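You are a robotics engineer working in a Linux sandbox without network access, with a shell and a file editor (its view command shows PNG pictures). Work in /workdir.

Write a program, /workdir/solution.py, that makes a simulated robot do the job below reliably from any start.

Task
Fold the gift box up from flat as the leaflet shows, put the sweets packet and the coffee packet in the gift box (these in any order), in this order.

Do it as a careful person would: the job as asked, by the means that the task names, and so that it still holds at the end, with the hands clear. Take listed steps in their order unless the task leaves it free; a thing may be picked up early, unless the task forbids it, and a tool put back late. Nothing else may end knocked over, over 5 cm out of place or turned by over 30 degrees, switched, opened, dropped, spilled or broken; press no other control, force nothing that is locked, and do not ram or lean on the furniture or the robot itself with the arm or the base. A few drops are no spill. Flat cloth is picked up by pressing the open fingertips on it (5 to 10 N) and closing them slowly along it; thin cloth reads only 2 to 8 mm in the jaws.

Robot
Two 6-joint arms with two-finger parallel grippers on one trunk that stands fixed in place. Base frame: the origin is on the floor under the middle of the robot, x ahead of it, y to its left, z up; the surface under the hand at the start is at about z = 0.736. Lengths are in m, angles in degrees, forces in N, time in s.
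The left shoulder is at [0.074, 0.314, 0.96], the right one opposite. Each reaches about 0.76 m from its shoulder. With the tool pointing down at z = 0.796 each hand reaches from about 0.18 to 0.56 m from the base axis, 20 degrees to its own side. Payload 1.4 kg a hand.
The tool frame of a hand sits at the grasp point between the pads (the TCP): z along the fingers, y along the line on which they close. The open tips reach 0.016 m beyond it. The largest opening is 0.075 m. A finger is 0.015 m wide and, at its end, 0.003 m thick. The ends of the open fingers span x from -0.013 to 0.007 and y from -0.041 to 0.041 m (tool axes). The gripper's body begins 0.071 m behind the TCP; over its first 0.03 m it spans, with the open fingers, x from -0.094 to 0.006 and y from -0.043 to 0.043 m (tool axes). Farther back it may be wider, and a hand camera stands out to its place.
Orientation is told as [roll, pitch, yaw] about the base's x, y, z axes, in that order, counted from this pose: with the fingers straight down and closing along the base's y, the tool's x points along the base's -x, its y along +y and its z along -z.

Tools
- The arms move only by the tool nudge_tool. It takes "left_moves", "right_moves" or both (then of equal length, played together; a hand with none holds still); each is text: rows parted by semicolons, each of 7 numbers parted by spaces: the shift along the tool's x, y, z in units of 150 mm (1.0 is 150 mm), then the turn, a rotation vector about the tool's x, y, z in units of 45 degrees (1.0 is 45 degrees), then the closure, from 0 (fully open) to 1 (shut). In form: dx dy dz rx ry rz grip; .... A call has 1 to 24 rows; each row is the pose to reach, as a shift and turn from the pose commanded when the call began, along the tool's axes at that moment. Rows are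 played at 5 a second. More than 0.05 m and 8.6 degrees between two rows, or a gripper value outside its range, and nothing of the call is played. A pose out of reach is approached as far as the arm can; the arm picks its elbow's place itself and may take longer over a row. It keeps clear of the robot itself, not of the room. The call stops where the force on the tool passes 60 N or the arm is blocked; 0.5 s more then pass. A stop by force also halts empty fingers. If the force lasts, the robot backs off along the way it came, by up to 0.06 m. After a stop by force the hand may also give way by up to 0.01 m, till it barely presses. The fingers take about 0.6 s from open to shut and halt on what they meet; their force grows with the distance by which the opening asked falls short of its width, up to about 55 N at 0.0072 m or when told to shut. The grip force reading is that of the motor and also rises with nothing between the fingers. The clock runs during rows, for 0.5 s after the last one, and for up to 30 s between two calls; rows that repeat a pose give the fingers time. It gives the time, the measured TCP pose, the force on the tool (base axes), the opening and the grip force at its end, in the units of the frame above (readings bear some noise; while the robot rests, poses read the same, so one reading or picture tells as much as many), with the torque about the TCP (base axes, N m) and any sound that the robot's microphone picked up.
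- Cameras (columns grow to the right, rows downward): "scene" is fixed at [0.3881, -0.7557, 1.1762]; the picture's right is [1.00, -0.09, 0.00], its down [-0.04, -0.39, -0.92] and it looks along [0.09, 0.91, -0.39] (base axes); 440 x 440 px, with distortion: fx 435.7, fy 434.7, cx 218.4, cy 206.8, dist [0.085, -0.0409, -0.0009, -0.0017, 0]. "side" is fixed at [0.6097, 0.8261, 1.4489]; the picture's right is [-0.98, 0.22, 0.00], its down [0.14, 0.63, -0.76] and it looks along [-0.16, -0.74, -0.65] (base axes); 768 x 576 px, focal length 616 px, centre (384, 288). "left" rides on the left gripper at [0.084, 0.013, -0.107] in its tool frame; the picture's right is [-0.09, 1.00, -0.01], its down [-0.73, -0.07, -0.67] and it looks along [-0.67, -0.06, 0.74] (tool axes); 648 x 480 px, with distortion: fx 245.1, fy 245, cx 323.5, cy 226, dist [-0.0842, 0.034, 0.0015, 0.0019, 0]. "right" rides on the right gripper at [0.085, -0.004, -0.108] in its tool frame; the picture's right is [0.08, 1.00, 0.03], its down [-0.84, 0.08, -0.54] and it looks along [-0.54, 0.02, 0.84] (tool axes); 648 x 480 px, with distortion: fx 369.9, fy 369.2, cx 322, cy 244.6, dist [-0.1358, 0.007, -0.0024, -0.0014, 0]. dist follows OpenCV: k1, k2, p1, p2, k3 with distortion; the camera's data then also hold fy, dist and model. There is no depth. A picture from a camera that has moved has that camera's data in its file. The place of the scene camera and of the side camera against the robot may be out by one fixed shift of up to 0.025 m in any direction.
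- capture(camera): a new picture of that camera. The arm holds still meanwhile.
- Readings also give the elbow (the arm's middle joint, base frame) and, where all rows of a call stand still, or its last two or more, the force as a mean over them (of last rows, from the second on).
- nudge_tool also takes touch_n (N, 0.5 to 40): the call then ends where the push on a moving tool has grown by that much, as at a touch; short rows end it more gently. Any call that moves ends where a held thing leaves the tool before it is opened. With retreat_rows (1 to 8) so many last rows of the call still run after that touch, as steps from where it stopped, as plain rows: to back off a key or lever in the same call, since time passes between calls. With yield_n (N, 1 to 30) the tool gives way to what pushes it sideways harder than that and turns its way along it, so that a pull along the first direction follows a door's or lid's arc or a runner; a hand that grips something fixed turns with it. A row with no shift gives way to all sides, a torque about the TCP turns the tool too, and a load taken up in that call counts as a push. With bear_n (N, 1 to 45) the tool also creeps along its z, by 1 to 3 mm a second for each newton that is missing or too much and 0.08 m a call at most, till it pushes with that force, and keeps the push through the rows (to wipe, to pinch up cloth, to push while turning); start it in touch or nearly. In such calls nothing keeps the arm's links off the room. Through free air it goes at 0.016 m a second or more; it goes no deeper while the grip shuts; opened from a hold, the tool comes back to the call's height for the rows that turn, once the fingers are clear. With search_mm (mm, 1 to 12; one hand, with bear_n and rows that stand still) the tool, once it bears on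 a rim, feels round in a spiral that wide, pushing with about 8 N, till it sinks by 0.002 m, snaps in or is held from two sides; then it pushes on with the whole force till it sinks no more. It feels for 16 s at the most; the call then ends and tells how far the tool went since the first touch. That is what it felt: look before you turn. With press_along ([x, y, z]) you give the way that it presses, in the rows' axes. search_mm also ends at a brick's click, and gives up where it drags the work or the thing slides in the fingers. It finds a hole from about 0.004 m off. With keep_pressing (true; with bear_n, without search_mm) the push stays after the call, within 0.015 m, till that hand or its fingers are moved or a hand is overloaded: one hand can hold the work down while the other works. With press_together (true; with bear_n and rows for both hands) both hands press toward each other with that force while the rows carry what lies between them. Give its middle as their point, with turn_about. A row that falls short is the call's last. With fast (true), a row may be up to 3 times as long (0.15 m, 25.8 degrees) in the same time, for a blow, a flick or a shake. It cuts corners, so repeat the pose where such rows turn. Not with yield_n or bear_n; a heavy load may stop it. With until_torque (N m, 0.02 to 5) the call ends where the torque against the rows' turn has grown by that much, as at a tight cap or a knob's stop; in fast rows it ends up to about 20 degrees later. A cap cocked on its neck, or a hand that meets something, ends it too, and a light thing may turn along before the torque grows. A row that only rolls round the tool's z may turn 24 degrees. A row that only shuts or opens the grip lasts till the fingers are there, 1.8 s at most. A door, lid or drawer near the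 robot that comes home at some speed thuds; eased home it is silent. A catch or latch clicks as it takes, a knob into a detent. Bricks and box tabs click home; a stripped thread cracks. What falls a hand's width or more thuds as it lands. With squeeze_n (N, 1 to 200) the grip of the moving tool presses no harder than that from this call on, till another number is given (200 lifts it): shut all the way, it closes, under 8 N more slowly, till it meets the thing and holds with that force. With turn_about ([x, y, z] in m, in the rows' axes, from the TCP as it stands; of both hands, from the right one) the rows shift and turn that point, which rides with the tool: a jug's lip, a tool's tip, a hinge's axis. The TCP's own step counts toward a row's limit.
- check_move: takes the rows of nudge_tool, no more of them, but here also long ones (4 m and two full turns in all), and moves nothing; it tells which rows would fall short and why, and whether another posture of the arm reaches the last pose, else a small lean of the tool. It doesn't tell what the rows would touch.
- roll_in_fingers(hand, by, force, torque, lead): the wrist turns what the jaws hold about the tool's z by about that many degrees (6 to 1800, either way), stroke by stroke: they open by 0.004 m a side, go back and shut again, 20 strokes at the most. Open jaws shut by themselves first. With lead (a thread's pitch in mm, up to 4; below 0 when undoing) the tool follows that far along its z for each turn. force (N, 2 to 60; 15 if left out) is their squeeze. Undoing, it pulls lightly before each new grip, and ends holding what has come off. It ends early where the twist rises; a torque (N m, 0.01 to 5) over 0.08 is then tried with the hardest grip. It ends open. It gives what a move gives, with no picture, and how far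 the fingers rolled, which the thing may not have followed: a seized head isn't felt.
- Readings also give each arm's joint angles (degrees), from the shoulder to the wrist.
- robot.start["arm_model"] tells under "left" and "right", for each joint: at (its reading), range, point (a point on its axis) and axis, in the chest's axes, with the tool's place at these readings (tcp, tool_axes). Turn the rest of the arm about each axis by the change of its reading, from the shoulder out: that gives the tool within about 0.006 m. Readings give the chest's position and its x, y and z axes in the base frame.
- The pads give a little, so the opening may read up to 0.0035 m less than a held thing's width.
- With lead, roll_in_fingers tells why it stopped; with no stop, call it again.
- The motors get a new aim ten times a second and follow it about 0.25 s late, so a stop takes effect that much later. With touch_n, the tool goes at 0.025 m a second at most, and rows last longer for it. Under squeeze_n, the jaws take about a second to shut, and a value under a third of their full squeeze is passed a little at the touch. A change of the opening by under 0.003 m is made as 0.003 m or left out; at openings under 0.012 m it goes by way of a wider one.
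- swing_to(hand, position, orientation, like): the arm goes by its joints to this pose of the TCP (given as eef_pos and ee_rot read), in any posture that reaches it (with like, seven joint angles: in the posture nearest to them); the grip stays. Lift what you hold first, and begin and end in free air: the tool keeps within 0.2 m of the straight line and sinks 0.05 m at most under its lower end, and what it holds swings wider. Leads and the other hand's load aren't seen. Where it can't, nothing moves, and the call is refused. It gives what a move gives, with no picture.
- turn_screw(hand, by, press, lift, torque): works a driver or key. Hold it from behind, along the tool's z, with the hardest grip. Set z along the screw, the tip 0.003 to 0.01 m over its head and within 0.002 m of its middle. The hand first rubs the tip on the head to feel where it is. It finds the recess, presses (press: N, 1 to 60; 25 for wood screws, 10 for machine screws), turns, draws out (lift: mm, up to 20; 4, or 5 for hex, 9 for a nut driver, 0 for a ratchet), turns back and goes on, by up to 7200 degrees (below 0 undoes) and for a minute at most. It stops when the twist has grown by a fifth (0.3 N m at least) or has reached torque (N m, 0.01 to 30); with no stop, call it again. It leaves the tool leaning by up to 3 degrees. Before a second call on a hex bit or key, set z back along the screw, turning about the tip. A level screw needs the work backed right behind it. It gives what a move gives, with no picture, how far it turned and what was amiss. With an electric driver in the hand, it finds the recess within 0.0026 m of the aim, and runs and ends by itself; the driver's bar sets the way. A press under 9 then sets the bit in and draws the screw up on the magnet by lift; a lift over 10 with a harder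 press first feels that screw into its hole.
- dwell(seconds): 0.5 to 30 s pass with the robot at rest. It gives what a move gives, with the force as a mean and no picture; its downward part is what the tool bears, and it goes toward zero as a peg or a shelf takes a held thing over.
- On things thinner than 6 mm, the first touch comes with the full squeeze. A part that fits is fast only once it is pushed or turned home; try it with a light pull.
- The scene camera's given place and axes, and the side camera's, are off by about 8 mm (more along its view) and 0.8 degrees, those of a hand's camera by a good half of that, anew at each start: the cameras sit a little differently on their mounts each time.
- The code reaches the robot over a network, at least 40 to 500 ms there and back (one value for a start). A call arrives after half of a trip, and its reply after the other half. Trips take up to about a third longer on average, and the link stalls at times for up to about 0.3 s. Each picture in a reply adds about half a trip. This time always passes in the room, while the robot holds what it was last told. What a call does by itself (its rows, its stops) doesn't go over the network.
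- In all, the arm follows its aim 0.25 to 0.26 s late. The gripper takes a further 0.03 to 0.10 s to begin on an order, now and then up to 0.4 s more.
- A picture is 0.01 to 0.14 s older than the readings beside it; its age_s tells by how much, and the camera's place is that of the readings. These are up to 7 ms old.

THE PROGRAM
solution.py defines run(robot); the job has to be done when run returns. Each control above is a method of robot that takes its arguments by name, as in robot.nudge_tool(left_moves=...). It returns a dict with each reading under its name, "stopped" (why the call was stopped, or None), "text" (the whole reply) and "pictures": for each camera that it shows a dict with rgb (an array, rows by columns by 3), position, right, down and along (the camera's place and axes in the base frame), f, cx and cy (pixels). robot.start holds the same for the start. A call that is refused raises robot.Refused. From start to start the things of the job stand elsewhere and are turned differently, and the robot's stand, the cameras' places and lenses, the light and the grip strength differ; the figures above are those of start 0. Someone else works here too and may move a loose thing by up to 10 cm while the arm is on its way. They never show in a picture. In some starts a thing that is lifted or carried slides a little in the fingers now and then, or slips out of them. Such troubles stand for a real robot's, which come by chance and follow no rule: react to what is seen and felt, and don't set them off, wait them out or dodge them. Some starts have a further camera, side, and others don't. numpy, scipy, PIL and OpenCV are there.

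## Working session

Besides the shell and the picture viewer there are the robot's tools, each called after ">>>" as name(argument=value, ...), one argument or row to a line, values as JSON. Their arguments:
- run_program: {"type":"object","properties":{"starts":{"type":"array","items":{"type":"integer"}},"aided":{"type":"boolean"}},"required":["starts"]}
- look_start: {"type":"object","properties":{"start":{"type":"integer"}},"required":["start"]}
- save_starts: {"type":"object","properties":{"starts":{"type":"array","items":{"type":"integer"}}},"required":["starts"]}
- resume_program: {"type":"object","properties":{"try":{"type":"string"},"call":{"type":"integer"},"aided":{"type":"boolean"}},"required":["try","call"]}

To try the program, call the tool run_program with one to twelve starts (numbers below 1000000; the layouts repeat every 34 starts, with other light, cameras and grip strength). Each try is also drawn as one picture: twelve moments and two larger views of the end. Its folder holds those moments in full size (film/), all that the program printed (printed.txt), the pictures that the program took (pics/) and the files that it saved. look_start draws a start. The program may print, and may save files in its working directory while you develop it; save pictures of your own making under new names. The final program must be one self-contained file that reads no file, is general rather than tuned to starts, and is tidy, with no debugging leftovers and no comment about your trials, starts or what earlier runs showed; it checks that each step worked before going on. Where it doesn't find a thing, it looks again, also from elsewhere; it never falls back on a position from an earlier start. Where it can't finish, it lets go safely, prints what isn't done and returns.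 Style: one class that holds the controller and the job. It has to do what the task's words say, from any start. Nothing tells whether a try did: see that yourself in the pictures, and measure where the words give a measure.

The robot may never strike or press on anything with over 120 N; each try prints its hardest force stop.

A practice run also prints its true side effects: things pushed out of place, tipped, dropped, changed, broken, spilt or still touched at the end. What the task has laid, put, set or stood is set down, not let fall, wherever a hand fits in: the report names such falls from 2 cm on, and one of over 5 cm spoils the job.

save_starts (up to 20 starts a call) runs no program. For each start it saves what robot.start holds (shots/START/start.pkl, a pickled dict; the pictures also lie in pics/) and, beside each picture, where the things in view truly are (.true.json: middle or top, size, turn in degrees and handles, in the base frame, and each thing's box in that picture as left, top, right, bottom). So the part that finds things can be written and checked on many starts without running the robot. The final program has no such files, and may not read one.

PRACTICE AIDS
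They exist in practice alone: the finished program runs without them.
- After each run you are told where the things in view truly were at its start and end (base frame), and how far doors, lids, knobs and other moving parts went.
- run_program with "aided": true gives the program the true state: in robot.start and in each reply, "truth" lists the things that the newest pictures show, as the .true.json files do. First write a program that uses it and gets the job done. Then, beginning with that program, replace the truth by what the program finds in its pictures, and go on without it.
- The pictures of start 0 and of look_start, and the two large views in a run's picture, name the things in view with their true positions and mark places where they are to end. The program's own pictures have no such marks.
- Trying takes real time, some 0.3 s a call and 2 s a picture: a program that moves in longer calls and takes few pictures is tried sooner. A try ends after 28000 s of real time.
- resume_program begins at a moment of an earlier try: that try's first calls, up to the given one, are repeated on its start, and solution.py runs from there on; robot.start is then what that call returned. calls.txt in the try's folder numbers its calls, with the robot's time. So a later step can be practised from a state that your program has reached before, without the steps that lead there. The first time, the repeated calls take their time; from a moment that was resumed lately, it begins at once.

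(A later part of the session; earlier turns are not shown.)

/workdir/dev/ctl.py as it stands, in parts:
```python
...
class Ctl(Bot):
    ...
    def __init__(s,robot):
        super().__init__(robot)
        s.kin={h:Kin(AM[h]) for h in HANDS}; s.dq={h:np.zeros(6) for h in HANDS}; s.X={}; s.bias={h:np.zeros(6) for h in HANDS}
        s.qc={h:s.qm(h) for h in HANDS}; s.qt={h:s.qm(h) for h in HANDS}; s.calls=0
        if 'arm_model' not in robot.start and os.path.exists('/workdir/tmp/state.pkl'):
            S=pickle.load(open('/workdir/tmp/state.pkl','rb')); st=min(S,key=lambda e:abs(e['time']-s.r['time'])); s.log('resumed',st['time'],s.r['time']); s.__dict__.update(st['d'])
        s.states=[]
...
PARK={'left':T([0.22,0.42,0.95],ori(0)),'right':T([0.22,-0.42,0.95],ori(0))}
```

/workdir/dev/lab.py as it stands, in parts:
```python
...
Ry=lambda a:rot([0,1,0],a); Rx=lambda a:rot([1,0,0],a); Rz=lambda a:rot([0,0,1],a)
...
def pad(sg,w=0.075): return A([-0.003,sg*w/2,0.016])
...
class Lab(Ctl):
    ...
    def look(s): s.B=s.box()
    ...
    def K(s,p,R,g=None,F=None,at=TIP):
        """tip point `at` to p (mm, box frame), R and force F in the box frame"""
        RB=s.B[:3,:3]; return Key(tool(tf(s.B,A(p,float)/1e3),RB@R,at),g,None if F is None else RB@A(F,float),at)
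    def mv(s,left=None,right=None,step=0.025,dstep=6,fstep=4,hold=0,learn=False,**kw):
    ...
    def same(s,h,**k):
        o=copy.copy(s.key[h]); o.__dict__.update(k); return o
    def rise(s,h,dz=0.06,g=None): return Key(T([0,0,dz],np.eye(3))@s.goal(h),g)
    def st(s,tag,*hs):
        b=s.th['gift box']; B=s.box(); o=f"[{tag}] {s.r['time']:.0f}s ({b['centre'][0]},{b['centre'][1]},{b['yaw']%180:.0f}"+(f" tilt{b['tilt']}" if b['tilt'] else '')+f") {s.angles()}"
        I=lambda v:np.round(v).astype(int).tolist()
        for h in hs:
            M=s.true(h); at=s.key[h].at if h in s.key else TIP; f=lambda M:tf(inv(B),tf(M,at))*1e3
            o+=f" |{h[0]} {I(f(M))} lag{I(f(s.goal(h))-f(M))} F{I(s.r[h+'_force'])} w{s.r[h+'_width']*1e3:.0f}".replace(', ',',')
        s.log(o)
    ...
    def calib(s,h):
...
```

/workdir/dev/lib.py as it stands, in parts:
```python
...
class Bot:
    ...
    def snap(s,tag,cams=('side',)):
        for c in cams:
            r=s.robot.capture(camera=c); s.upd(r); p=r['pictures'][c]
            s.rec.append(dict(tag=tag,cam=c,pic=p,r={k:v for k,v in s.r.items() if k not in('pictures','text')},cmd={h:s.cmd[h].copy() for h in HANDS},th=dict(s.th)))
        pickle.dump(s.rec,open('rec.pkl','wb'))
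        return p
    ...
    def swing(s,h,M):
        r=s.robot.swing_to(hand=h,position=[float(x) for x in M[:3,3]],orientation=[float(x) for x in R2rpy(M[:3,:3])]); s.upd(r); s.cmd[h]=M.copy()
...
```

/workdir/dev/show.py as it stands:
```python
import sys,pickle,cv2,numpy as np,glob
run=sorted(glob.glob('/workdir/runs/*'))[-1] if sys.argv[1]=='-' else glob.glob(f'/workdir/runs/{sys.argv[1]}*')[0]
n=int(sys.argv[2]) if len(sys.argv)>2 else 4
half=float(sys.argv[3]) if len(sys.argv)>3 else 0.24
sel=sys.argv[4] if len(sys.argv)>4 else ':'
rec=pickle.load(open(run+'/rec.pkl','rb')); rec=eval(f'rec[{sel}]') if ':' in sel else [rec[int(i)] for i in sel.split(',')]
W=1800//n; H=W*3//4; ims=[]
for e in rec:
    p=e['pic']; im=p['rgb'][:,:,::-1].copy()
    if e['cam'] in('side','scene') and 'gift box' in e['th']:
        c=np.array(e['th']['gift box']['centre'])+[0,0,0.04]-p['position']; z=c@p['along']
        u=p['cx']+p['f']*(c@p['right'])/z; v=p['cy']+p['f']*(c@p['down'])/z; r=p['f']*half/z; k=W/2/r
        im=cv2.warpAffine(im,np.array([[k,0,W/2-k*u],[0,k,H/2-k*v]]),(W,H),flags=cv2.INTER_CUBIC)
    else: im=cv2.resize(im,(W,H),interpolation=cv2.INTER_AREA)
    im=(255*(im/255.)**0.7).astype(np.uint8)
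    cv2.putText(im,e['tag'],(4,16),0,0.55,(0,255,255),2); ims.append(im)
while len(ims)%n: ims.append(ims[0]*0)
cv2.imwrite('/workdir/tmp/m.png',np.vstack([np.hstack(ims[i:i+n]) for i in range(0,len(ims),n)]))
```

```bash
cd /workdir; cat dev/lab.py dev/steps.py solution.py dev/res.py dev/last.sh
```

```text
from ctl import *
import copy
from coll import gap
from scipy.optimize import least_squares
Ry=lambda a:rot([0,1,0],a); Rx=lambda a:rot([1,0,0],a); Rz=lambda a:rot([0,0,1],a)
SG={'left':1,'right':-1}
KJ=A([80,80,80,20,10,10.])
Z3=np.zeros(3)
def pad(sg,w=0.075): return A([-0.003,sg*w/2,0.016])
class Key:
    def __init__(s,M,g=None,F=None,at=None): s.M=M; s.g=g; s.F=Z3 if F is None else A(F,float); s.at=TIP if at is None else at
class Lab(Ctl):
    KEEP=('cmd','grip','dq','X','bias','qc','qt','th','key','qf','names','step','z0','B')
    def __init__(s,robot):
        s.key={}; s.qf={h:np.zeros(6) for h in HANDS}; s.names={}; s.step=0; s.fresh=set(); s.z0=None
        super().__init__(robot)
        if 'arm_model' not in robot.start:
            s.states=[e for e in pickle.load(open('/workdir/tmp/state.pkl','rb')) if e['time']<=s.r['time']+0.05]
        if s.z0 is None: s.z0=Ctl.box(s)[2,3]
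        s.look()
    def keep(s,mark=None):
        s.states.append(dict(time=s.r['time'],mark=mark,d=copy.deepcopy({k:getattr(s,k,None) for k in s.KEEP}))); pickle.dump(s.states,open('state.pkl','wb'))
    def upd(s,r):
        super().upd(r)
        if 'truth' in r: s.fresh={t['name'].replace('gift box ','') for t in r['truth']}
    def box(s):
        t=s.th['gift box']; y=t['yaw']%180
        for a,c in(('left outer wall','right outer wall'),):
            if a in s.fresh and c in s.fresh:
                d=A(s.th[a]['pivot'])-s.th[c]['pivot']; y2=np.degrees(np.arctan2(d[1],d[0]))%180
                if abs(y2-y)<0.8: y=y2
        return T([t['centre'][0],t['centre'][1],s.z0],rot([0,0,1],y-90))
    def look(s): s.B=s.box()
    def code(s,n):
        if n not in s.names:
            p=tf(inv(s.box()),A(s.th[n]['pivot'])); x='NF'[int(p[0]>0)]; y='RL'[int(p[1]>0)]
            s.names[n]=y+x.lower() if 'ear' in n else y+'o' if 'outer' in n else y+'t' if 'top' in n else y+'i' if 'inner' in n else x
        return s.names[n]
    def ang(s): return {s.code(n):t['now'] for n,t in s.th.items() if 'now' in t}
    def angles(s):
        a={s.code(n):f"{t['now']:.0f}"+('' if n in s.fresh else '?') for n,t in s.th.items() if 'now' in t}; g=lambda *k:','.join(a.get(i,'-') for i in k)
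        return f"W[{g('N','F')}] L[{g('Ln','Lf')}|{g('Lo','Lt','Li')}] R[{g('Rn','Rf')}|{g('Ro','Rt','Ri')}]"
    def K(s,p,R,g=None,F=None,at=TIP):
        """tip point `at` to p (mm, box frame), R and force F in the box frame"""
        RB=s.B[:3,:3]; return Key(tool(tf(s.B,A(p,float)/1e3),RB@R,at),g,None if F is None else RB@A(F,float),at)
    def mv(s,left=None,right=None,step=0.025,dstep=6,fstep=4,hold=0,learn=False,**kw):
        K={h:(k if isinstance(k,list) else [k]) for h,k in zip(HANDS,(left,right)) if k is not None}
        n=max(len(k) for k in K.values()); rows={h:[] for h in K}
        cur={h:Key(s.goal(h),s.grip[h],*((s.key[h].F,s.key[h].at) if h in s.key else ())) for h in K}
        q0={h:s.qm(h) for h in K}; ref={h:q0[h]+s.qf[h] for h in K}; off={h:np.clip(s.qc[h]-ref[h]-s.bias[h],OM,OP) for h in K}; q={h:s.qt[h] for h in K}
        for i in range(n):
            nx={h:copy.copy(k[min(i,len(k)-1)]) for h,k in K.items()}
            for h in K:
                if nx[h].g is None: nx[h].g=cur[h].g
            m=max(max(np.linalg.norm((nx[h].M-cur[h].M)[:3,3])/step,np.degrees(np.linalg.norm(rv(cur[h].M[:3,:3].T@nx[h].M[:3,:3])))/dstep,np.linalg.norm(nx[h].F-cur[h].F)/fstep) for h in K)
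            m=max(1,int(np.ceil(m-1e-6)))
            for j in range(1,m+1):
                for h in K:
                    t=j/m; kin=s.kin[h]; qq,e=kin.ik(lerp(cur[h].M,nx[h].M,t),q[h]+s.dq[h],margin=0.05); q[h]=qq-s.dq[h]
                    if e>0.002 and j==m: s.log('   ik short',h,round(e,4),np.degrees(qq).round(0))
                    if e>0.02: raise RuntimeError(f'unreachable {h} {np.degrees(qq).round()}')
                    M,J,_=kin.fk(q[h],True); W=lambda k:np.r_[k.F,np.cross(M[:3,:3]@k.at,k.F)]
                    s.qf[h]=J.T@(W(cur[h])*(1-t)+W(nx[h])*t)/KJ; a=q[h]+s.qf[h]
                    d=a-ref[h]; mv=np.abs(d)>np.radians(0.08); off[h]=np.where(mv,np.where(d>0,OP,OM),off[h]); ref[h]=np.where(mv,a,ref[h])
                    qc=np.clip(a+off[h]+s.bias[h],kin.rng[:,0]+0.01,kin.rng[:,1]-0.01)
                    rows[h].append((kin.fk(qc),cur[h].g+(nx[h].g-cur[h].g)*t))
            cur=nx
        G=[gap({h:((rows[h][i][0],rows[h][i][1],q[h]) if h in K else (s.cmd[h],s.grip[h],s.qc[h])) for h in HANDS},full=True) for i in (-1,)]
        if G[0][0]<0.015: s.log('   gap',round(G[0][0]*1e3),[int(i) for i in G[0][1]])
        r=s.path(**rows,step=0.048,dstep=8.3,hold=hold,**kw)
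        for h in K:
            qm=s.qm(h); s.key[h]=cur[h]
            if r['stopped'] or s.short:
                s.qt[h]=qm; s.qc[h]=qm+s.bias[h]+off[h]*0.7; s.cmd[h]=s.kin[h].fk(s.qc[h]); s.key.pop(h); s.qf[h]*=0
            else:
                s.qt[h]=q[h]; s.qc[h]=s.kin[h].ik(s.cmd[h],q[h])[0]
                if learn: s.bias[h]+=np.where(np.abs(qm-q0[h])>np.radians(0.3),0.7*np.clip(q[h]-qm,-0.03,0.03),0)
        s.keep()
        if s.short: raise RuntimeError('short')
        return r
    def same(s,h,**k):
        o=copy.copy(s.key[h]); o.__dict__.update(k); return o
    def rise(s,h,dz=0.06,g=None): return Key(T([0,0,dz],np.eye(3))@s.goal(h),g)
    def st(s,tag,*hs):
        b=s.th['gift box']; B=s.box(); o=f"[{tag}] {s.r['time']:.0f}s ({b['centre'][0]},{b['centre'][1]},{b['yaw']%180:.0f}"+(f" tilt{b['tilt']}" if b['tilt'] else '')+f") {s.angles()}"
        I=lambda v:np.round(v).astype(int).tolist()
        for h in hs:
            M=s.true(h); at=s.key[h].at if h in s.key else TIP; f=lambda M:tf(inv(B),tf(M,at))*1e3
            o+=f" |{h[0]} {I(f(M))} lag{I(f(s.goal(h))-f(M))} F{I(s.r[h+'_force'])} w{s.r[h+'_width']*1e3:.0f}".replace(', ',',')
        s.log(o)
    def dq_log(s,h): s.log('   dq',np.degrees(s.qm(h)-s.qt[h]).round(1),'qf',np.degrees(s.qf[h]).round(1))
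    def calib(s,h):
        sg=SG[h]; S0=s.robot.start; X0=inv(T(S0[h+'_eef_pos'],rpy2R(S0[h+'_ee_rot'])))@camT(S0['pictures'][h]); V=[]; kin=s.kin[h]; se=lambda x:T(x[:3],expm(x[3:]))
        for p,R in(((-20,sg*30,120),ori(0)),((-60,sg*20,70),ori(-sg*90,20)),((40,sg*70,100),ori(-sg*80,5)),((-40,sg*130,60),Rx(-sg*30)@ori(0)),((-30,sg*60,90),ori(sg*30,5))):
            s.mv(**{h:s.K(p,R)},step=0.04,dstep=8,hold=3); p=s.snap('v',[h]); s.rec.pop(); o=fit_flat(p,inv(camT(p))@s.B)
            if o is not None: V.append((kin.ik(camT(p)@inv(X0),s.q(h))[0],o[0],find_tips(p,inv(X0)),p))
        def err(x,v): Mt=s.B@inv(v[1])@inv(X0@se(x[6:])); Mm=kin.fk(v[0]+x[:6]); return np.r_[tf(Mt,TIP)-tf(Mm,TIP),rv(Mt[:3,:3]@Mm[:3,:3].T)]
        def res(x):
            o=[x/([.035]*6+[.004]*3+[.008]*3)]
            for v in V:
                o.append(err(x,v)/([.0015]*3+[.007]*3))
                if v[2] is not None: o.append((proj(v[3],tf(inv(X0@se(x[6:])),A([APEX*[1,-1,1],APEX])))[0]-v[2]).ravel()/3)
            return np.concatenate(o)
        x=least_squares(res,np.zeros(12),loss='soft_l1').x; s.dq[h]=x[:6]; s.X[h]=X0@se(x[6:])
        s.log('cal',h,np.degrees(x[:6]).round(1),(x[6:9]*1e3).round(1),'res',[round(np.linalg.norm(err(x,v)[:3])*1e3,1) for v in V]); s.keep()
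    def run(s,steps,last=None):
        while s.step<len(steps):
            f=steps[s.step]; s.log('==',s.step,f.__name__); s.look(); f(s); s.step+=1; s.keep(s.step)
            if last is not None and s.step>last: break
from lab import *
def cal(b):
    b.swing('right',PARK['right']); b.calib('left'); b.swing('left',T([0.3,0.38,0.9],ori(0))); b.calib('right'); b.snap('',['scene']); b.rec.pop()
def drag(b):
    R=ori(0)
    b.mv(right=b.K((0,0,15),R),learn=True); b.mv(right=b.K((0,0,3),R,F=(0,0,-8)),step=0.006)
    b.B[:2,3]=0.39,0; b.mv(right=b.K((0,0,3),R,F=(0,3,-8)),step=0.01); b.mv(right=[b.K((0,0,3),R),b.K((0,0,60),R)]); b.st('dragged')
def crack(b,sx):
    b.look(); R=ori(90); f=pad(-sx); y=-20-40*(sx>0)
    b.mv(right=[b.K((sx*131,y,40),R,0,at=f)]); b.mv(right=b.K((sx*130,y,10),R,at=f),step=0.01,learn=True)
    b.mv(right=b.K((sx*92.5,y,1.5),R,F=(0,0,-20)),step=0.006); b.st('down','right')
    b.mv(right=b.same('right',g=0.2),hold=5,squeeze_n=10); w=b.r['right_width']; b.st('sq','right')
    b.mv(right=[b.K((sx*(126-w*1e3),y,3),Ry(-sx*a)@R,F=(0,0,-20),at=pad(sx,w)) for a in range(2,24,2)],hold=15); b.st('roll','right')
    b.mv(right=b.same('right',g=0),hold=2); b.mv(right=b.rise('right',0.04)); b.st('rel')
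def cracks(b):
    crack(b,-1); crack(b,1)
def pin(b,h,x,y,R=ori(0),at=TIP,g=0):
    b.mv(**{h:[b.K((x,y,100),R,g,at=at),b.K((x,y,15),R,at=at)]},learn=True); b.mv(**{h:b.K((x,y,3),R,F=(0,0,-15),at=at)},step=0.006); b.st('pin',h)
def sweep(b,sx):
    b.look(); R=ori(90,25); f=pad(-sx); y=-45; a0=b.ang()['NF'[sx>0]]; d=58.5*np.sin(np.radians(a0))
    b.mv(right=[b.K((sx*135,y,80),R,0,at=f),b.K((sx*133,y,10),R,at=f)],learn=True)
    ks=[b.K((sx*128,y,0),R,at=f)]+[b.K((sx*(66.5+58.5*np.cos(t)),y,58.5*np.sin(t)-d-2),R,F=(-sx*4,0,0),at=f) for t in np.radians(np.linspace(a0,55,7))]
    b.mv(right=ks,step=0.005); b.st('55','right')
    b.mv(right=b.K((sx*53,y,40),R,F=(-sx*6,0,0),at=f),step=0.005,hold=20); b.st('110','right'); b.snap('wall',['scene'])
    b.mv(right=[b.K((sx*120,y,35),R,at=f),b.K((sx*120,y,90),R,at=f)],step=0.012); b.st('rel')
def walls(b):
    b.mv(right=b.K((90,-60,70),ori(90,25)))
    pin(b,'left',-10,110); sweep(b,1); sweep(b,-1); b.snap('walls',['side'])
STEPS=[cal,drag,cracks,walls]
import sys; sys.path.insert(0,'/workdir/dev')
from steps import *
def run(robot):
    Lab(robot).run(STEPS)
import sys,pickle,glob,shutil
sys.path.insert(0,'/workdir/dev'); import lab
run=sorted(glob.glob('/workdir/runs/*'))[-1] if sys.argv[1]=='-' else glob.glob(f'/workdir/runs/{sys.argv[1]}*')[0]
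S=pickle.load(open(run+'/state.pkl','rb')); i=[k for k,e in enumerate(S) if e.get('mark')==int(sys.argv[2])][-1]
t=S[i]['time']; pickle.dump([e for e in S[:i] if e['time']<t-0.05]+[S[i]],open('/workdir/tmp/state.pkl','wb'))
c=[l.split() for l in open(run+'/calls.txt')]; c=[l for l in c if float(l[1])<=t+0.06 and l[3]!='capture'][-1]
print(run.replace('/workdir/',''),'call',c[0],c[1],t)
#!/bin/bash
cd /workdir; d=$(ls -d runs/* | tail -1); cat $d/log.txt | cut -c1-260; cp $d/state.pkl tmp/state_$(basename $d).pkl 2>/dev/null; rm -f tmp/m.png; python3 dev/show.py - "$@"
```

```bash
cd /workdir; cat dev/vis.py dev/coll.py
```

```text
from lib import *
from scipy.ndimage import map_coordinates
Q=A([(125,0),(125,105.5),(123,106),(120.5,144),(107,168),(73,168),(64,168),(61.5,230.5),(0,230.5)])/1e3  # (x across, y along)
OUT=np.vstack([Q[1:-1],(Q*[-1,1])[::-1][1:-1],(Q*[-1,-1])[1:-1],(Q*[1,-1])[::-1][1:-1]])
def samples(poly,ds=0.004):
    P=[];N=[]
    for a,b in zip(poly,np.roll(poly,-1,0)):
        L=np.linalg.norm(b-a); n=int(L/ds)
        for i in range(n):
            p=a+(b-a)*(i+.5)/n
            if abs(p[1])>0.23 and 0.021<abs(p[0])<0.05: continue
            P.append(p); N.append([(b-a)[1]/L,-(b-a)[0]/L])
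    return A(P),A(N)
SP,SN=samples(OUT)
def camT(p): 
    u,_,vt=np.linalg.svd(A([p['right'],p['down'],p['along']]).T); return T(p['position'],u@vt)
def proj(p,X):
    """X in camera axes"""
    z=np.maximum(X[...,2],1e-4); x=X[...,0]/z; y=X[...,1]/z; k=p.get('dist',np.zeros(5)); r2=x*x+y*y
    ok=(X[...,2]>0.01)&(1+3*k[0]*r2+5*k[1]*r2**2>0.15)&(r2<3.5)
    g=1+k[0]*r2+k[1]*r2**2+k[4]*r2**3
    xd=x*g+2*k[2]*x*y+k[3]*(r2+2*x*x); yd=y*g+k[2]*(r2+2*y*y)+2*k[3]*x*y
    return np.stack([p['cx']+p['f']*xd,p['cy']+p.get('fy',p['f'])*yd],-1),ok
def tf(M,X): return X@M[:3,:3].T+M[:3,3]
def redness(p):
    im=cv2.GaussianBlur(p['rgb'].astype('f4'),(0,0),0.7)
    return (im[...,0]-im[...,1])/(im[...,0]+im[...,1]+20), im.max(2)
def fit_flat(p,C,verbose=False):
    """C: camera<-box"""
    red,val=redness(p); H,W=red.shape; im=p['rgb'].astype('f4'); 
    for rng in (45,30,20,12,8,5,4,4):
        eye=inv(C)[:3,3]; front=((eye[:2]-SP)*SN).sum(1)>0
        X=np.c_[SP,np.where(front,0,0.003)]; u,ok=proj(p,tf(C,X)); 
        t,_=proj(p,tf(C,X+1e-3*np.c_[-SN[:,1],SN[:,0],0*SN[:,0]])); o,_=proj(p,tf(C,X+1e-3*np.c_[SN,0*SN[:,0]]))
        t=t-u; n=np.c_[t[:,1],-t[:,0]]; n/=np.linalg.norm(n,axis=1)[:,None]+1e-9; n*=np.sign(((o-u)*n).sum(1))[:,None]
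        ok&=(u[:,0]>4)&(u[:,0]<W-5)&(u[:,1]>4)&(u[:,1]<H-5)
        s=np.arange(-rng-4,rng+4.01,0.5); G=u[:,None]+s[None,:,None]*n[:,None]
        r=map_coordinates(red,[G[...,1],G[...,0]],order=1,cval=np.nan); v=map_coordinates(val,[G[...,1],G[...,0]],order=1)
        g=map_coordinates(im[...,1],[G[...,1],G[...,0]],order=1)
        sc=np.where((r[:,:-16]>0.3)&(r[:,16:]<0.2)&(g[:,16:]>g[:,:-16]+15),(r[:,6:-10]-r[:,10:-6])*(1-0.3*np.abs(s[8:-8])/rng),0); sc=np.nan_to_num(sc)
        j=sc.argmax(1); i=np.arange(len(j)); ok&=sc[i,j]>0.04
        w=j[:,None]+np.arange(17); gg=g[i[:,None],w]; fr=(gg[:,-1:]-gg)/(gg[:,-1:]-gg[:,:1]+1e-6)
        d=s[j]+0.5*(np.clip(fr,0,1).sum(1)-0.5)
        if ok.sum()<15: return None
        X=X[ok];n=n[ok];tg=u[ok]+d[ok,None]*n
        for it in range(3):
            f=lambda x:((proj(p,tf(C@T(x[:3],expm(x[3:])),X))[0]-tg)*n).sum(1)
            e=f(np.zeros(6)); J=A([(f(np.eye(6)[k]*1e-5)-e)/1e-5 for k in range(6)]).T
            w=1/(1+(e/(rng/6))**2); Hs=J.T@(J*w[:,None]); x=-np.linalg.solve(Hs+np.diag([1/.02**2]*3+[1/.05**2]*3)*rng/6,J.T@(w*e)); C=C@T(x[:3],expm(x[3:]))
    return C,np.median(np.abs(e)),int((np.abs(e)<1.5).sum()),Hs,tg
APEX=A([0.0055,0.0395,0.0145])
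def find_tips(p,C,width=0.075):
    """C: camera<-tool. pixel apexes of both fingers"""
    out=[]; val=cv2.GaussianBlur(p['rgb'].astype('f4'),(0,0),0.6).max(2)
    for sg in(-1,1):
        a=A([APEX[0],sg*(APEX[1]-0.0375+width/2),APEX[2]])
        (u,b),_=proj(p,tf(C,A([a,a+[-0.008,sg*0.003,-0.03]])))
        n=int(p['f']*0.14); x0,y0=int(u[0]-n),int(u[1]-n); 
        if x0<0 or y0<0: return None
        w=val[y0:y0+3*n,x0:x0+2*n]
        dark=np.percentile(w[2*n:],15); bright=np.percentile(w[:n//2],30)
        if bright<dark+35: return None
        m=(w<(dark+bright)/2).astype('u1'); m=cv2.morphologyEx(m,cv2.MORPH_OPEN,np.ones((3,3)))
        k,lab,st,_=cv2.connectedComponentsWithStats(m); 
        if k<2: return None
        j=1+st[1:,4].argmax(); ys,xs=np.nonzero(lab==j); t=ys.min()
        if t<3: return None
        s=ys<=t+2; out.append([x0+xs[s].mean(),y0+t-0.5])
    return A(out)
def rays(p,u):
    Kc=A([[p['f'],0,p['cx']],[0,p.get('fy',p['f']),p['cy']],[0,0,1]])
    x=cv2.undistortPointsIter(A(u,float).reshape(-1,1,2),Kc,A(p.get('dist',np.zeros(5)),float),None,None,(3,30,1e-8))[:,0]
    return np.c_[x,np.ones(len(x))]
def tips3d(p,C,u,sep=0.079):
    d=rays(p,u); y=C[:3,1]; l=np.linalg.lstsq(np.c_[-d[0],d[1]],y*sep,rcond=None)[0]
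    return tf(inv(C),d*l[:,None])
from ctl import *
import re
KIN={h:Kin(AM[h]) for h in HANDS}
def caps(h,M,g,q,p):
    """capsules (a,b,r) of one arm"""
    _,J,P=KIN[h].fk(q,True); X=J[3:].T; t=lambda *v:tf(M,A(v,float)); w=0.0375*(1-g); C=[]
    for s in(-1,1):
        C+=[(t(-0.003,s*w,0.01),t(-0.003,s*(w+p[0]),-0.07),p[1]),(t(-0.003,s*w,0.0),t(p[2],s*(w+p[3]),p[4]),p[5])]
        C+=[(t(p[6],s*p[7],p[8]),t(p[9],s*p[7],p[8]),p[10])]
    C+=[(t(-0.046,0,p[11]),t(-0.046,0,p[12]),p[13]),(t(-0.02,0,-0.12),t(p[14],0,p[15]),p[16]),(t(p[17],0,p[18]),t(p[17],0,p[18]+1e-4),p[19])]
    n=np.cross(X[3],X[4]); w5=P[4]
    C+=[(w5+X[4]*p[20],w5+X[4]*p[21],p[22]),(P[3]+X[3]*p[23],P[3]-X[3]*p[23],p[24]),(P[3],w5,p[25]),(P[2]+n*0,P[3],p[26])]
    return A([c[0] for c in C]),A([c[1] for c in C]),A([c[2] for c in C])
def segd(a,b,c,d):
    a=a[:,None];u=(b[:,None]-a);c=c[None];v=d[None]-c;w=a-c
    uu=(u*u).sum(-1);vv=(v*v).sum(-1);uv=(u*v).sum(-1);uw=(u*w).sum(-1);vw=(v*w).sum(-1)
    s=np.clip((uv*vw-vv*uw)/(uu*vv-uv**2+1e-14),0,1); t=np.clip((uv*s+vw)/vv,0,1); s=np.clip((uv*t-uw)/uu,0,1)
    return np.linalg.norm(w+u*s[...,None]-v*t[...,None],axis=-1)
P0=A([0.008,0.008,-0.08,0.006,-0.07,0.008,-0.085,0.03,-0.087,0.0,0.012,-0.10,-0.17,0.03,0.07,-0.11,0.006,0.088,-0.112,0.018,-0.03,0.03,0.034,0.02,0.034,0.03,0.03])
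try: PF=np.load('/workdir/dev/coll.npy')
except Exception: PF=P0
def gap(S,p=None,full=False):
    p=PF if p is None else p
    a,b,r=caps('left',*S['left'],p); c,d,s=caps('right',*S['right'],p); D=segd(a,b,c,d)-r[:,None]-s[None]
    return (D.min(),np.unravel_index(D.argmin(),D.shape)) if full else D.min()
if __name__=='__main__':
    from scipy.optimize import least_squares
    D=pickle.load(open('/workdir/runs/019_start29/coll.pkl','rb')); E=[]
    for e in D:
        m=re.findall(r'\(row (\d+): ([^;]*); short by ([\d.]+)',e['text'])
        if any('other arm' not in x[1] for x in m): continue
        if m:
            k=min(int(x[0]) for x in m)
            if k<2: continue
            t=(k-1-0.75)/22
        else: continue
        S={}
        for h in HANDS: M=lerp(*e['P'][h],t); S[h]=(M,e['g'][h],KIN[h].ik(M,None)[0])
        E.append((S,bool(m)))
    print(len(E),sum(e[1] for e in E))
    fk0={h:KIN[h].fk for h in HANDS}; cache={}
    for h in HANDS: KIN[h].fk=(lambda q,full,h=h:cache.get((h,q.tobytes())) or cache.setdefault((h,q.tobytes()),fk0[h](q,True)))
    def res(p): return np.r_[[gap(S,p) if c else min(0,gap(S,p)) for S,c in E],(p-P0)*0.25]
    print('init',np.percentile(res(P0)[:len(E)],[2,10,50,90,98]).round(3))
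    p=least_squares(res,P0,bounds=(P0-0.03+0.027*np.isin(range(27),[1,5,10,16]),P0+0.03),loss='soft_l1',f_scale=0.004,max_nfev=25,diff_step=1e-3,x_scale=0.01).x
    print(np.percentile(res(p)[:len(E)],[1,5,25,50,75,95,99]).round(4)); print(p.round(3)); np.save('/workdir/dev/coll.npy',p)
```

View /workdir/start0/pics/000_side.png

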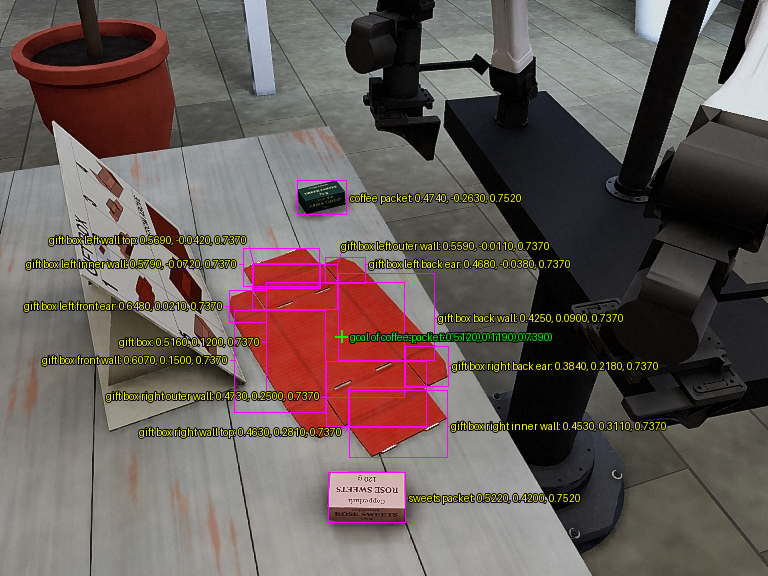

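```bash
cd /workdir; cat runs/015_start24/log.txt | cut -c1-220 | head -60; echo; cat runs/020_start4/log.txt | cut -c1-220; cat shots/4/pics/*side.true.json | head -c 3500
```

```text
tips left [-4.6  3.4  4. ]
cal left res 0.76 n 168 dq [ 2.2 -1.   1.2 -1.5  4.   5.3] chg [-6.8 -6.3  3.3]
[hold] t=29.2 [0.416, -0.119, 0.746] -1 tilt0 FW=10 |l tip[86.5 -1.7  6.5] lag[  4.   2. -26.] F[-2  0 13] w75
[under] t=32.0 [0.416, -0.119, 0.746] -1 tilt0 FW=10 |r tip[-119.8   -1.9    2.7] lag[ 4.  2. -2.] F[ 6 -9 -3] w0
[45] t=34.7 [0.416, -0.119, 0.749] -1 tilt3 BW=3 FW=20 |r tip[-115.1   -1.6   21. ] lag[17.  2.  4.] F[  4 -12  -2] w0
[a60] t=36.5 [0.416, -0.119, 0.75] -1 tilt4 BW=4 FW=20 |r tip[-115.1   -2.8   23.3] lag[24.  3.  8.] F[  6 -10  -2] w0
[rel] t=38.5 [0.416, -0.119, 0.746] -1 tilt0 FW=15 |r tip[-118.9   -2.8    6.4] lag[13.  3.  4.] F[-6 -3  4] w0
[a75] t=41.1 [0.417, -0.118, 0.752] -1 tilt6 BW=6 FW=25 |r tip[-113.    -1.8   31.5] lag[30.  3.  4.] F[ 0 -9 -4] w0
[rel] t=43.9 [0.417, -0.118, 0.746] -1 tilt0 FW=18 |r tip[-118.6   -2.5    8.7] lag[12.  4.  2.] F[-7 -2  5] w0
[a90] t=46.5 [0.417, -0.118, 0.753] -1 tilt6 BW=6 FW=30 |r tip[-109.6   -2.4   36.8] lag[37.  4.  1.] F[ -1 -10  -3] w0
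[rel] t=49.5 [0.417, -0.118, 0.746] -1 tilt0 FW=17 |r tip[-118.5   -2.1    8.5] lag[12.  3.  2.] F[-7 -1  3] w0
[a105] t=52.7 [0.417, -0.118, 0.752] -1 tilt6 BW=6 FW=38 |r tip[-105.8   -2.    39.6] lag[44.  3. -1.] F[ -6 -12   2] w0
[rel] t=55.5 [0.417, -0.118, 0.746] -1 tilt0 FW=25 |r tip[-115.2   -1.3   17.1] lag[10.  3.  0.] F[-8 -1  3] w0
[a120] t=59.0 [0.417, -0.118, 0.746] -1 tilt0 FW=91 |r tip[-64.9  -2.4  48.7] lag[ 13.   4. -10.] F[-7 -6  2] w0
[rel] t=62.2 [0.417, -0.118, 0.746] -1 tilt0 FW=49 |r tip[-98.8   0.8  29.3] lag[-0.  0. -3.] F[-7  2  2] w0
[a135] t=65.6 [0.417, -0.117, 0.749] -1 tilt3 BW=3 FW=103 |r tip[-54.5   2.5  43.2] lag[ 11.  -1. -11.] F[-7 -6  2] w0
[rel] t=68.5 [0.417, -0.118, 0.747] -1 tilt2 BW=2 FW=58 |r tip[-91.7   2.7  36.3] lag[-0. -1. -3.] F[-7  2  1] w0
[a150] t=71.9 [0.418, -0.118, 0.748] -1 tilt2 BW=2 FW=111 |r tip[-48.9   4.5  39.4] lag[ 14.  -2. -15.] F[-8 -7  1] w0
[rel] t=75.2 [0.418, -0.118, 0.747] -1 tilt2 BW=2 FW=66 |r tip[-87.2   1.6  40.7] lag[ 4.  1. -2.] F[ 1 -1  3] w0
[10s] t=85.9 [0.418, -0.118, 0.747] -1 tilt2 BW=2 FW=67

== 0 cal
cal left [-0.8  1.1 -1.1  2.5  0.6  1.1] [ 4.9  7.  -0.8] res [np.float64(2.7), np.float64(5.4), np.float64(2.2), np.float64(0.7), np.float64(3.4)]
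cal right [-0.2  0.5 -1.   1.3  0.5 -0.3] [ 2.1  2.3 -7.9] res [np.float64(2.3), np.float64(3.2), np.float64(1.6), np.float64(1.9), np.float64(1.4)]
== 1 drag
[dragged] 43s (0.394,-0.004,93) W[0,0] L[0,0|0,0,0] R[0,0|0,0,0]
== 2 cracks
[down] 50s (0.394,-0.004,93) W[0,0] L[0,0|0,0,0] R[0,0|0,0,0] |r [-96,-21,2] lag[4,1,-1] F[-2,-1,23] w75
[sq] 52s (0.394,-0.004,93) W[0,0] L[0,0|0,0,0] R[0,0|0,0,0] |r [-93,-22,2] lag[0,2,-1] F[-6,-2,23] w69
[roll] 58s (0.393,-0.004,93) W[4,0] L[0,0|0,0,0] R[0,0|0,-0,-0] |r [-54,-23,1] lag[-2,3,2] F[0,-1,18] w59
[rel] 61s (0.393,-0.004,93) W[4,0] L[0,0|0,0,0] R[0,0|0,-0,-0]
[down] 66s (0.393,-0.004,93) W[4,0] L[0,0|0,0,0] R[0,0|0,-0,-0] |r [89,-58,0] lag[4,-2,2] F[-1,-1,24] w74
[sq] 68s (0.393,-0.004,93) W[4,-0] L[0,0|0,0,0] R[0,0|0,-0,-0] |r [87,-61,-1] lag[5,1,2] F[-6,-3,22] w68
[roll] 75s (0.392,-0.004,93) W[4,4] L[0,0|0,0,0] R[0,0|0,-0,-0] |r [52,-58,1] lag[8,-2,2] F[2,2,19] w58
[rel] 78s (0.39,-0.006,93) W[4,4] L[0,0|0,-0,-0] R[0,0|0,-0,-0]
== 3 walls
[pin] 85s (0.39,-0.006,93) W[4,4] L[0,0|0,-0,-0] R[0,0|0,-0,-0] |l [-13,117,-1] lag[3,-7,4] F[0,-1,16] w75
[55] 90s (0.38,-0.007,88) W[4,5] L[0,0|-0,0,0] R[0,0|0,-0,-0] |r [105,-34,27] lag[8,-1,15] F[6,3,-3] w75
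[110] 98s (0.38,-0.007,88) W[4,5] L[0,0|-0,0,0] R[0,0|0,-0,-0] |r [31,-41,20] lag[35,1,20] F[7,2,-2] w75
[rel] 100s (0.38,-0.007,88) W[4,5] L[0,0|-0,0,0] R[0,0|0,-0,-0]
[55] 107s (0.383,-0.005,89) W[5,5] L[0,0|-0,0,0] R[0,0|0,-0,-0] |r [-78,-36,45] lag[-26,-9,-3] F[-1,1,-4] w75
[110] 114s (0.383,-0.005,89) W[5,5] L[0,0|-0,0,0] R[0,0|0,-0,-0] |r [-17,-40,47] lag[-40,-7,-7] F[-7,-3,0] w75
[rel] 118s (0.383,-0.005,89) W[5,5] L[0,0|-0,0,0] R[0,0|0,-0,-0]
{"time_s": 0.0, "things": [{"name": "gift box", "centre": [0.407, -0.094, 0.732], "size": [0.216, 0.133, 0.003], "yaw": -87.0, "tilt": 0, "foot_top_z": [0.731, 0.734], "box": [269, 235, 402, 342]}, {"name": "sweets packet", "centre": [0.253, 0.223, 0.745], "size": [0.097, 0.051, 0.029], "yaw": -95.0, "tilt": 0, "foot_top_z": [0.731, 0.759], "box": [341, 435, 423, 542]}, {"name": "gift box inside", "top": [0.411, -0.094, 0.734], "size": [0.172, 0.106], "yaw": -87.0}, {"name": "coffee packet", "centre": [0.424, -0.394, 0.749], "size": [0.087, 0.049, 0.036], "yaw": 28.0, "tilt": 0, "foot_top_z": [0.731, 0.767]}, {"name": "gift box left front ear", "centre": [0.306, 0.036, 0.732], "handles": [[0.309, 0.061, 0.732]], "moves": "turns", "axis": [1.0, 0.05, 0.0], "pivot": [0.305, 0.006, 0.732], "now": 0.0, "shut_open": [90.0, 0.0], "box": [360, 340, 413, 381]}, {"name": "gift box left outer wall", "centre": [0.4, 0.044, 0.732], "moves": "turns", "axis": [1.0, 0.05, 0.0], "pivot": [0.401, 0.014, 0.732], "now": 0.0, "shut_open": [90.0, 0.0], "box": [251, 326, 369, 375]}, {"name": "gift box left wall top", "centre": [0.398, 0.076, 0.732], "moves": "turns", "axis": [1.0, 0.05, 0.0], "pivot": [0.399, 0.072, 0.732], "now": 0.0, "shut_open": [90.0, 0.0], "box": [253, 357, 354, 377]}, {"name": "gift box left inner wall", "centre": [0.397, 0.108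, 0.732], "handles": [[0.396, 0.128, 0.732]], "moves": "turns", "axis": [1.0, 0.05, 0.0], "pivot": [0.398, 0.079, 0.732], "now": 0.0, "shut_open": [90.0, 0.0], "box": [237, 360, 353, 412]}, {"name": "gift box front wall", "centre": [0.311, -0.099, 0.732], "moves": "turns", "axis": [-0.05, 1.0, 0.0], "pivot": [0.34, -0.097, 0.732], "now": 0.0, "shut_open": [90.0, 0.0], "box": [369, 247, 442, 348]}, {"name": "gift box right front ear", "centre": [0.319, -0.233, 0.732], "handles": [[0.325, -0.258, 0.732]], "moves": "turns", "axis": [-1.0, -0.05, 0.0], "pivot": [0.316, -0.203, 0.732], "now": 0.0, "shut_open": [90.0, 0.0], "box": [408, 225, 444, 251]}, {"name": "gift box right wall top", "centre": [0.415, -0.263, 0.732], "moves": "turns", "axis": [-1.0, -0.05, 0.0], "pivot": [0.415, -0.26, 0.732], "now": 0.0, "shut_open": [90.0, 0.0], "box": [332, 213, 411, 224]}, {"name": "gift box left back ear", "centre": [0.494, 0.045, 0.732], "handles": [[0.489, 0.07, 0.732]], "moves": "turns", "axis": [1.0, 0.05, 0.0], "pivot": [0.498, 0.016, 0.732], "now": 0.0, "shut_open": [90.0, 0.0], "box": [220, 318, 267, 357]}, {"name": "gift box right outer wall", "centre": [0.414, -0.231, 0.732], "moves": "turns", "axis": [-1.0, -0.05, 0.0], "pivot": [0.412, -0.202, 0.732], "now": 0.0, "shut_open": [90.0, 0.0], "box": [319, 214, 413, 243]}, {"name": "gift box right inner wall", "centre": [0.417, -0.295, 0.732], "handles": [[0.418, -0.316, 0.732]], "moves": "turns", "axis": [-1.0, -0.05, 0.0], "pivot": [0.416, -0.267, 0.732], "now": 0.0, "shut_open": [90.0, 0.0], "box": [333, 204, 414, 222]}, {"name": "gift box back wall", "centre": [0.502, -0.089, 0.732], "moves": "turns", "axis": [0.05, -1.0, 0.0], "pivot": [0.473, -0.09, 0.732], "now": 0.0, "shut_open": [90.0, 0.0], "box": [228, 231, 318, 325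]}, {"name": "gift box right back ear", "centre": [0.508, -0.224, 0.732], "handles": [[0.505, -0.248, 0.732]], "moves": "turns", "axis": [-1.0, -0.05, 0.0], "pivot": [0.508, -0.194, 0.732], "now": 0.0, "shut_open": [90.0, 0.0], "box": [284, 211, 327, 235]}]}
```

```bash
cd /workdir; cat > dev/steps.py <<'EOF'
from lab import *
def cal(b):
    b.swing('right',PARK['right']); b.calib('left'); b.swing('left',T([0.3,0.38,0.9],ori(0))); b.calib('right'); b.snap('',['scene']); b.rec.pop()
def drag(b):
    R=ori(0)
    b.mv(right=b.K((0,0,15),R),learn=True); b.mv(right=b.K((0,0,3),R,F=(0,0,-8)),step=0.006)
    b.B[:2,3]=0.39,0; b.mv(right=b.K((0,0,3),R,F=(0,3,-8)),step=0.01); b.mv(right=[b.K((0,0,3),R),b.K((0,0,60),R)]); b.st('dragged')
def land(b,sx,y=-20):
    b.look(); R=ori(90); f=pad(-sx)
    b.mv(right=[b.K((sx*131,y,40),R,0,at=f)]); b.mv(right=b.K((sx*130,y,10),R,at=f),step=0.01,learn=True)
    b.mv(right=b.K((sx*92.5,y,1.5),R,F=(0,0,-20)),step=0.006); b.st('down','right')
def crack(b,sx):
    R=ori(90); y=-20-40*(sx>0); land(b,sx,y)
    b.mv(right=b.same('right',g=0.2),hold=5,squeeze_n=10); w=b.r['right_width']; b.st('sq','right')
    b.mv(right=[b.K((sx*(126-w*1e3),y,3),Ry(-sx*a)@R,F=(0,0,-20),at=pad(sx,w)) for a in range(2,24,2)],hold=15); b.st('roll','right')
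    b.mv(right=b.same('right',g=0),hold=2); b.mv(right=b.rise('right',0.04)); b.st('rel')
def cracks(b):
    crack(b,-1); crack(b,1)
def second(b):
    R=ori(90); y=-20; sx=-1; land(b,sx,y)
    b.mv(right=b.same('right',g=0.3),hold=5,squeeze_n=15); b.st('sq','right')
    for i in range(3): b.mv(right=b.same('right'),hold=10); b.st('wait','right')
    w=b.r['right_width']
    for a in (8,16,24,32):
        b.mv(right=b.K((sx*(126-w*1e3),y,3),Ry(-sx*a)@R,F=(0,0,-20),at=pad(sx,w)),dstep=2,hold=3); b.st(f'roll{a}','right')
    for i in range(2): b.mv(right=b.same('right',g=0.6),hold=10); b.st('wait','right')
    b.snap('w',['scene'])
STEPS=[cal,drag,cracks,second]
EOF
python3 dev/res.py 020 3
```

```text
runs/020_start4 call 43 77.7 77.7
```

>>> resume_program(
  try="runs/020_start4",
  call=43,
  aided=true,
)

```text
start 4: the program crashed; ended at 79 s after 1 calls; force stops 0; side effects: none; picture: runs/021_start4/film.png
truly, at the start (base frame, m): gift box middle [0.407, -0.094, 0.732], turned -87.0 degrees; sweets packet middle [0.253, 0.223, 0.745], turned -95.0 degrees; gift box inside top [0.411, -0.094, 0.734], turned -87.0 degrees; coffee packet middle [0.424, -0.394, 0.749], turned 28.0 degrees; gift box left front ear middle [0.306, 0.036, 0.732], turned to 0.0 degrees (shut 90.0, open 0.0); gift box left outer wall middle [0.4, 0.044, 0.732], turned to 0.0 degrees (shut 90.0, open 0.0); gift box left wall top middle [0.398, 0.076, 0.732], turned to 0.0 degrees (shut 90.0, open 0.0); gift box left inner wall middle [0.397, 0.108, 0.732], turned to 0.0 degrees (shut 90.0, open 0.0); gift box front wall middle [0.311, -0.099, 0.732], turned to 0.0 degrees (shut 90.0, open 0.0); gift box right front ear middle [0.319, -0.233, 0.732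], turned to 0.0 degrees (shut 90.0, open 0.0); gift box right wall top middle [0.415, -0.263, 0.732], turned to 0.0 degrees (shut 90.0, open 0.0); gift box left back ear middle [0.494, 0.045, 0.732], turned to 0.0 degrees (shut 90.0, open 0.0); gift box right outer wall middle [0.414, -0.231, 0.732], turned to 0.0 degrees (shut 90.0, open 0.0); gift box right inner wall middle [0.417, -0.295, 0.732], turned to 0.0 degrees (shut 90.0, open 0.0); gift box back wall middle [0.502, -0.089, 0.732], turned to 0.0 degrees (shut 90.0, open 0.0); gift box right back ear middle [0.508, -0.224, 0.732], turned to 0.0 degrees (shut 90.0, open 0.0)
truly, at the end (base frame, m): gift box middle [0.39, -0.006, 0.732], turned -87.0 degrees; sweets packet middle [0.253, 0.223, 0.745], turned -95.0 degrees; gift box inside top [0.394, -0.006, 0.734], turned -87.0 degrees; coffee packet middle [0.424, -0.394, 0.749], turned 28.0 degrees; gift box left inner wall middle [0.38, 0.196, 0.732], turned to -0.0 degrees (shut 90.0, open 0.0); gift box left wall top middle [0.382, 0.164, 0.732], turned to -0.0 degrees (shut 90.0, open 0.0); gift box left front ear middle [0.289, 0.124, 0.734], turned to 0.0 degrees (shut 90.0, open 0.0); gift box left outer wall middle [0.383, 0.131, 0.732], turned to 0.1 degrees (shut 90.0, open 0.0); gift box left back ear middle [0.478, 0.133, 0.734], turned to 0.0 degrees (shut 90.0, open 0.0); gift box right inner wall middle [0.399, -0.207, 0.732], turned to -0.0 degrees (shut 90.0, open 0.0); gift box right front ear middle [0.302, -0.145, 0.734], turned to 0.0 degrees (shut 90.0, open 0.0); gift box right wall top middle [0.398, -0.176, 0.732], turned to -0.0 degrees (shut 90.0, open 0.0); gift box right outer wall middle [0.396, -0.143, 0.732], turned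 to 0.0 degrees (shut 90.0, open 0.0); gift box front wall middle [0.294, -0.01, 0.734], turned to 3.8 degrees (shut 90.0, open 0.0); gift box right back ear middle [0.49, -0.136, 0.734], turned to 0.0 degrees (shut 90.0, open 0.0); gift box back wall middle [0.485, -0.001, 0.734], turned to 4.0 degrees (shut 90.0, open 0.0)
truly, parts that move: gift box left front ear turns from 90 (shut) to 0 (open) degrees: 0 at the start, 0 to 0 on the way, 0 at the end; gift box left outer wall turns from 90 (shut) to 0 (open) degrees: 0 at the start, 0 to 0.1 on the way, 0.1 at the end; gift box left wall top turns from 90 (shut) to 0 (open) degrees: 0 at the start, 0 to 0 on the way, -0 at the end; gift box left inner wall turns from 90 (shut) to 0 (open) degrees: 0 at the start, 0 to 0 on the way, -0 at the end; gift box front wall turns from 90 (shut) to 0 (open) degrees: 0 at the start, 0 to 3.8 on the way, 3.8 at the end; gift box right front ear turns from 90 (shut) to 0 (open) degrees: 0 at the start, 0 to 0 on the way, 0 at the end; gift box right wall top turns from 90 (shut) to 0 (open) degrees: 0 at the start, 0 to 0 on the way, -0 at the end; gift box left back ear turns from 90 (shut) to 0 (open) degrees: 0 at the start, 0 to 0 on the way, 0 at the end
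Traceback (most recent call last):
  File "solution.py", line 4, in run
    Lab(robot).run(STEPS)
    ~~~~~~~~~~~~~~^^^^^^^
  File "/workdir/dev/lab.py", line 108, in run
    f=steps[s.step]; s.log('==',s.step,f.__name__); s.look(); f(s); s.step+=1; s.keep(s.step)
                                                              ~^^^
  File "/workdir/dev/steps.py", line 3, in cal
    b.swing('right',PARK['right']); b.calib('left'); b.swing('left',T([0.3,0.38,0.9],ori(0))); b.calib('right'); b.snap('',['scene']); b.rec.pop()
                                    ~~~~~~~^^^^^^^^
  File "/workdir/dev/lab.py", line 93, in calib
    sg=SG[h]; S0=s.robot.start; X0=inv(T(S0[h+'_eef_pos'],rpy2R(S0[h+'_ee_rot'])))@camT(S0['pictures'][h]); V=[]; kin=s.kin[h]; se=lambda x:T(x[:3],expm(x[3:]))
                                                                                        ~~~~~~~~~~~~~~^^^
KeyError: 'left'
```

```bash
cd /workdir; dev/last.sh 1 120
```

```text
== 0 calTraceback (most recent call last):
  File "/workdir/dev/show.py", line 6, in <module>
    rec=pickle.load(open(run+'/rec.pkl','rb')); rec=eval(f'rec[{sel}]') if ':' in sel else [rec[int(i)] for i in sel.split(',')]
                    ~~~~^^^^^^^^^^^^^^^^^^^^^
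FileNotFoundError: [Errno 2] No such file or directory: '/workdir/runs/021_start4/rec.pkl'
```

```bash
cd /workdir; sed -i "s/if 'arm_model' not in robot.start and/if robot.start['time']>0.05 and/" dev/ctl.py; sed -i "s/if 'arm_model' not in robot.start:/if robot.start['time']>0.05:/" dev/lab.py; python3 dev/res.py 020 3; tail -3 runs/020_start4/calls.txt | cut -c1-150; sed -n 41,45p runs/020_start4/calls.txt | cut -c1-100
```

```text
runs/020_start4 call 43 77.7 77.7
57 114.6 s capture
58 117.5 s nudge_tool
59 117.6 s capture
41 74.8 s nudge_tool
42 76.0 s nudge_tool
43 77.7 s nudge_tool
44 79.6 s nudge_tool
45 83.5 s nudge_tool
```

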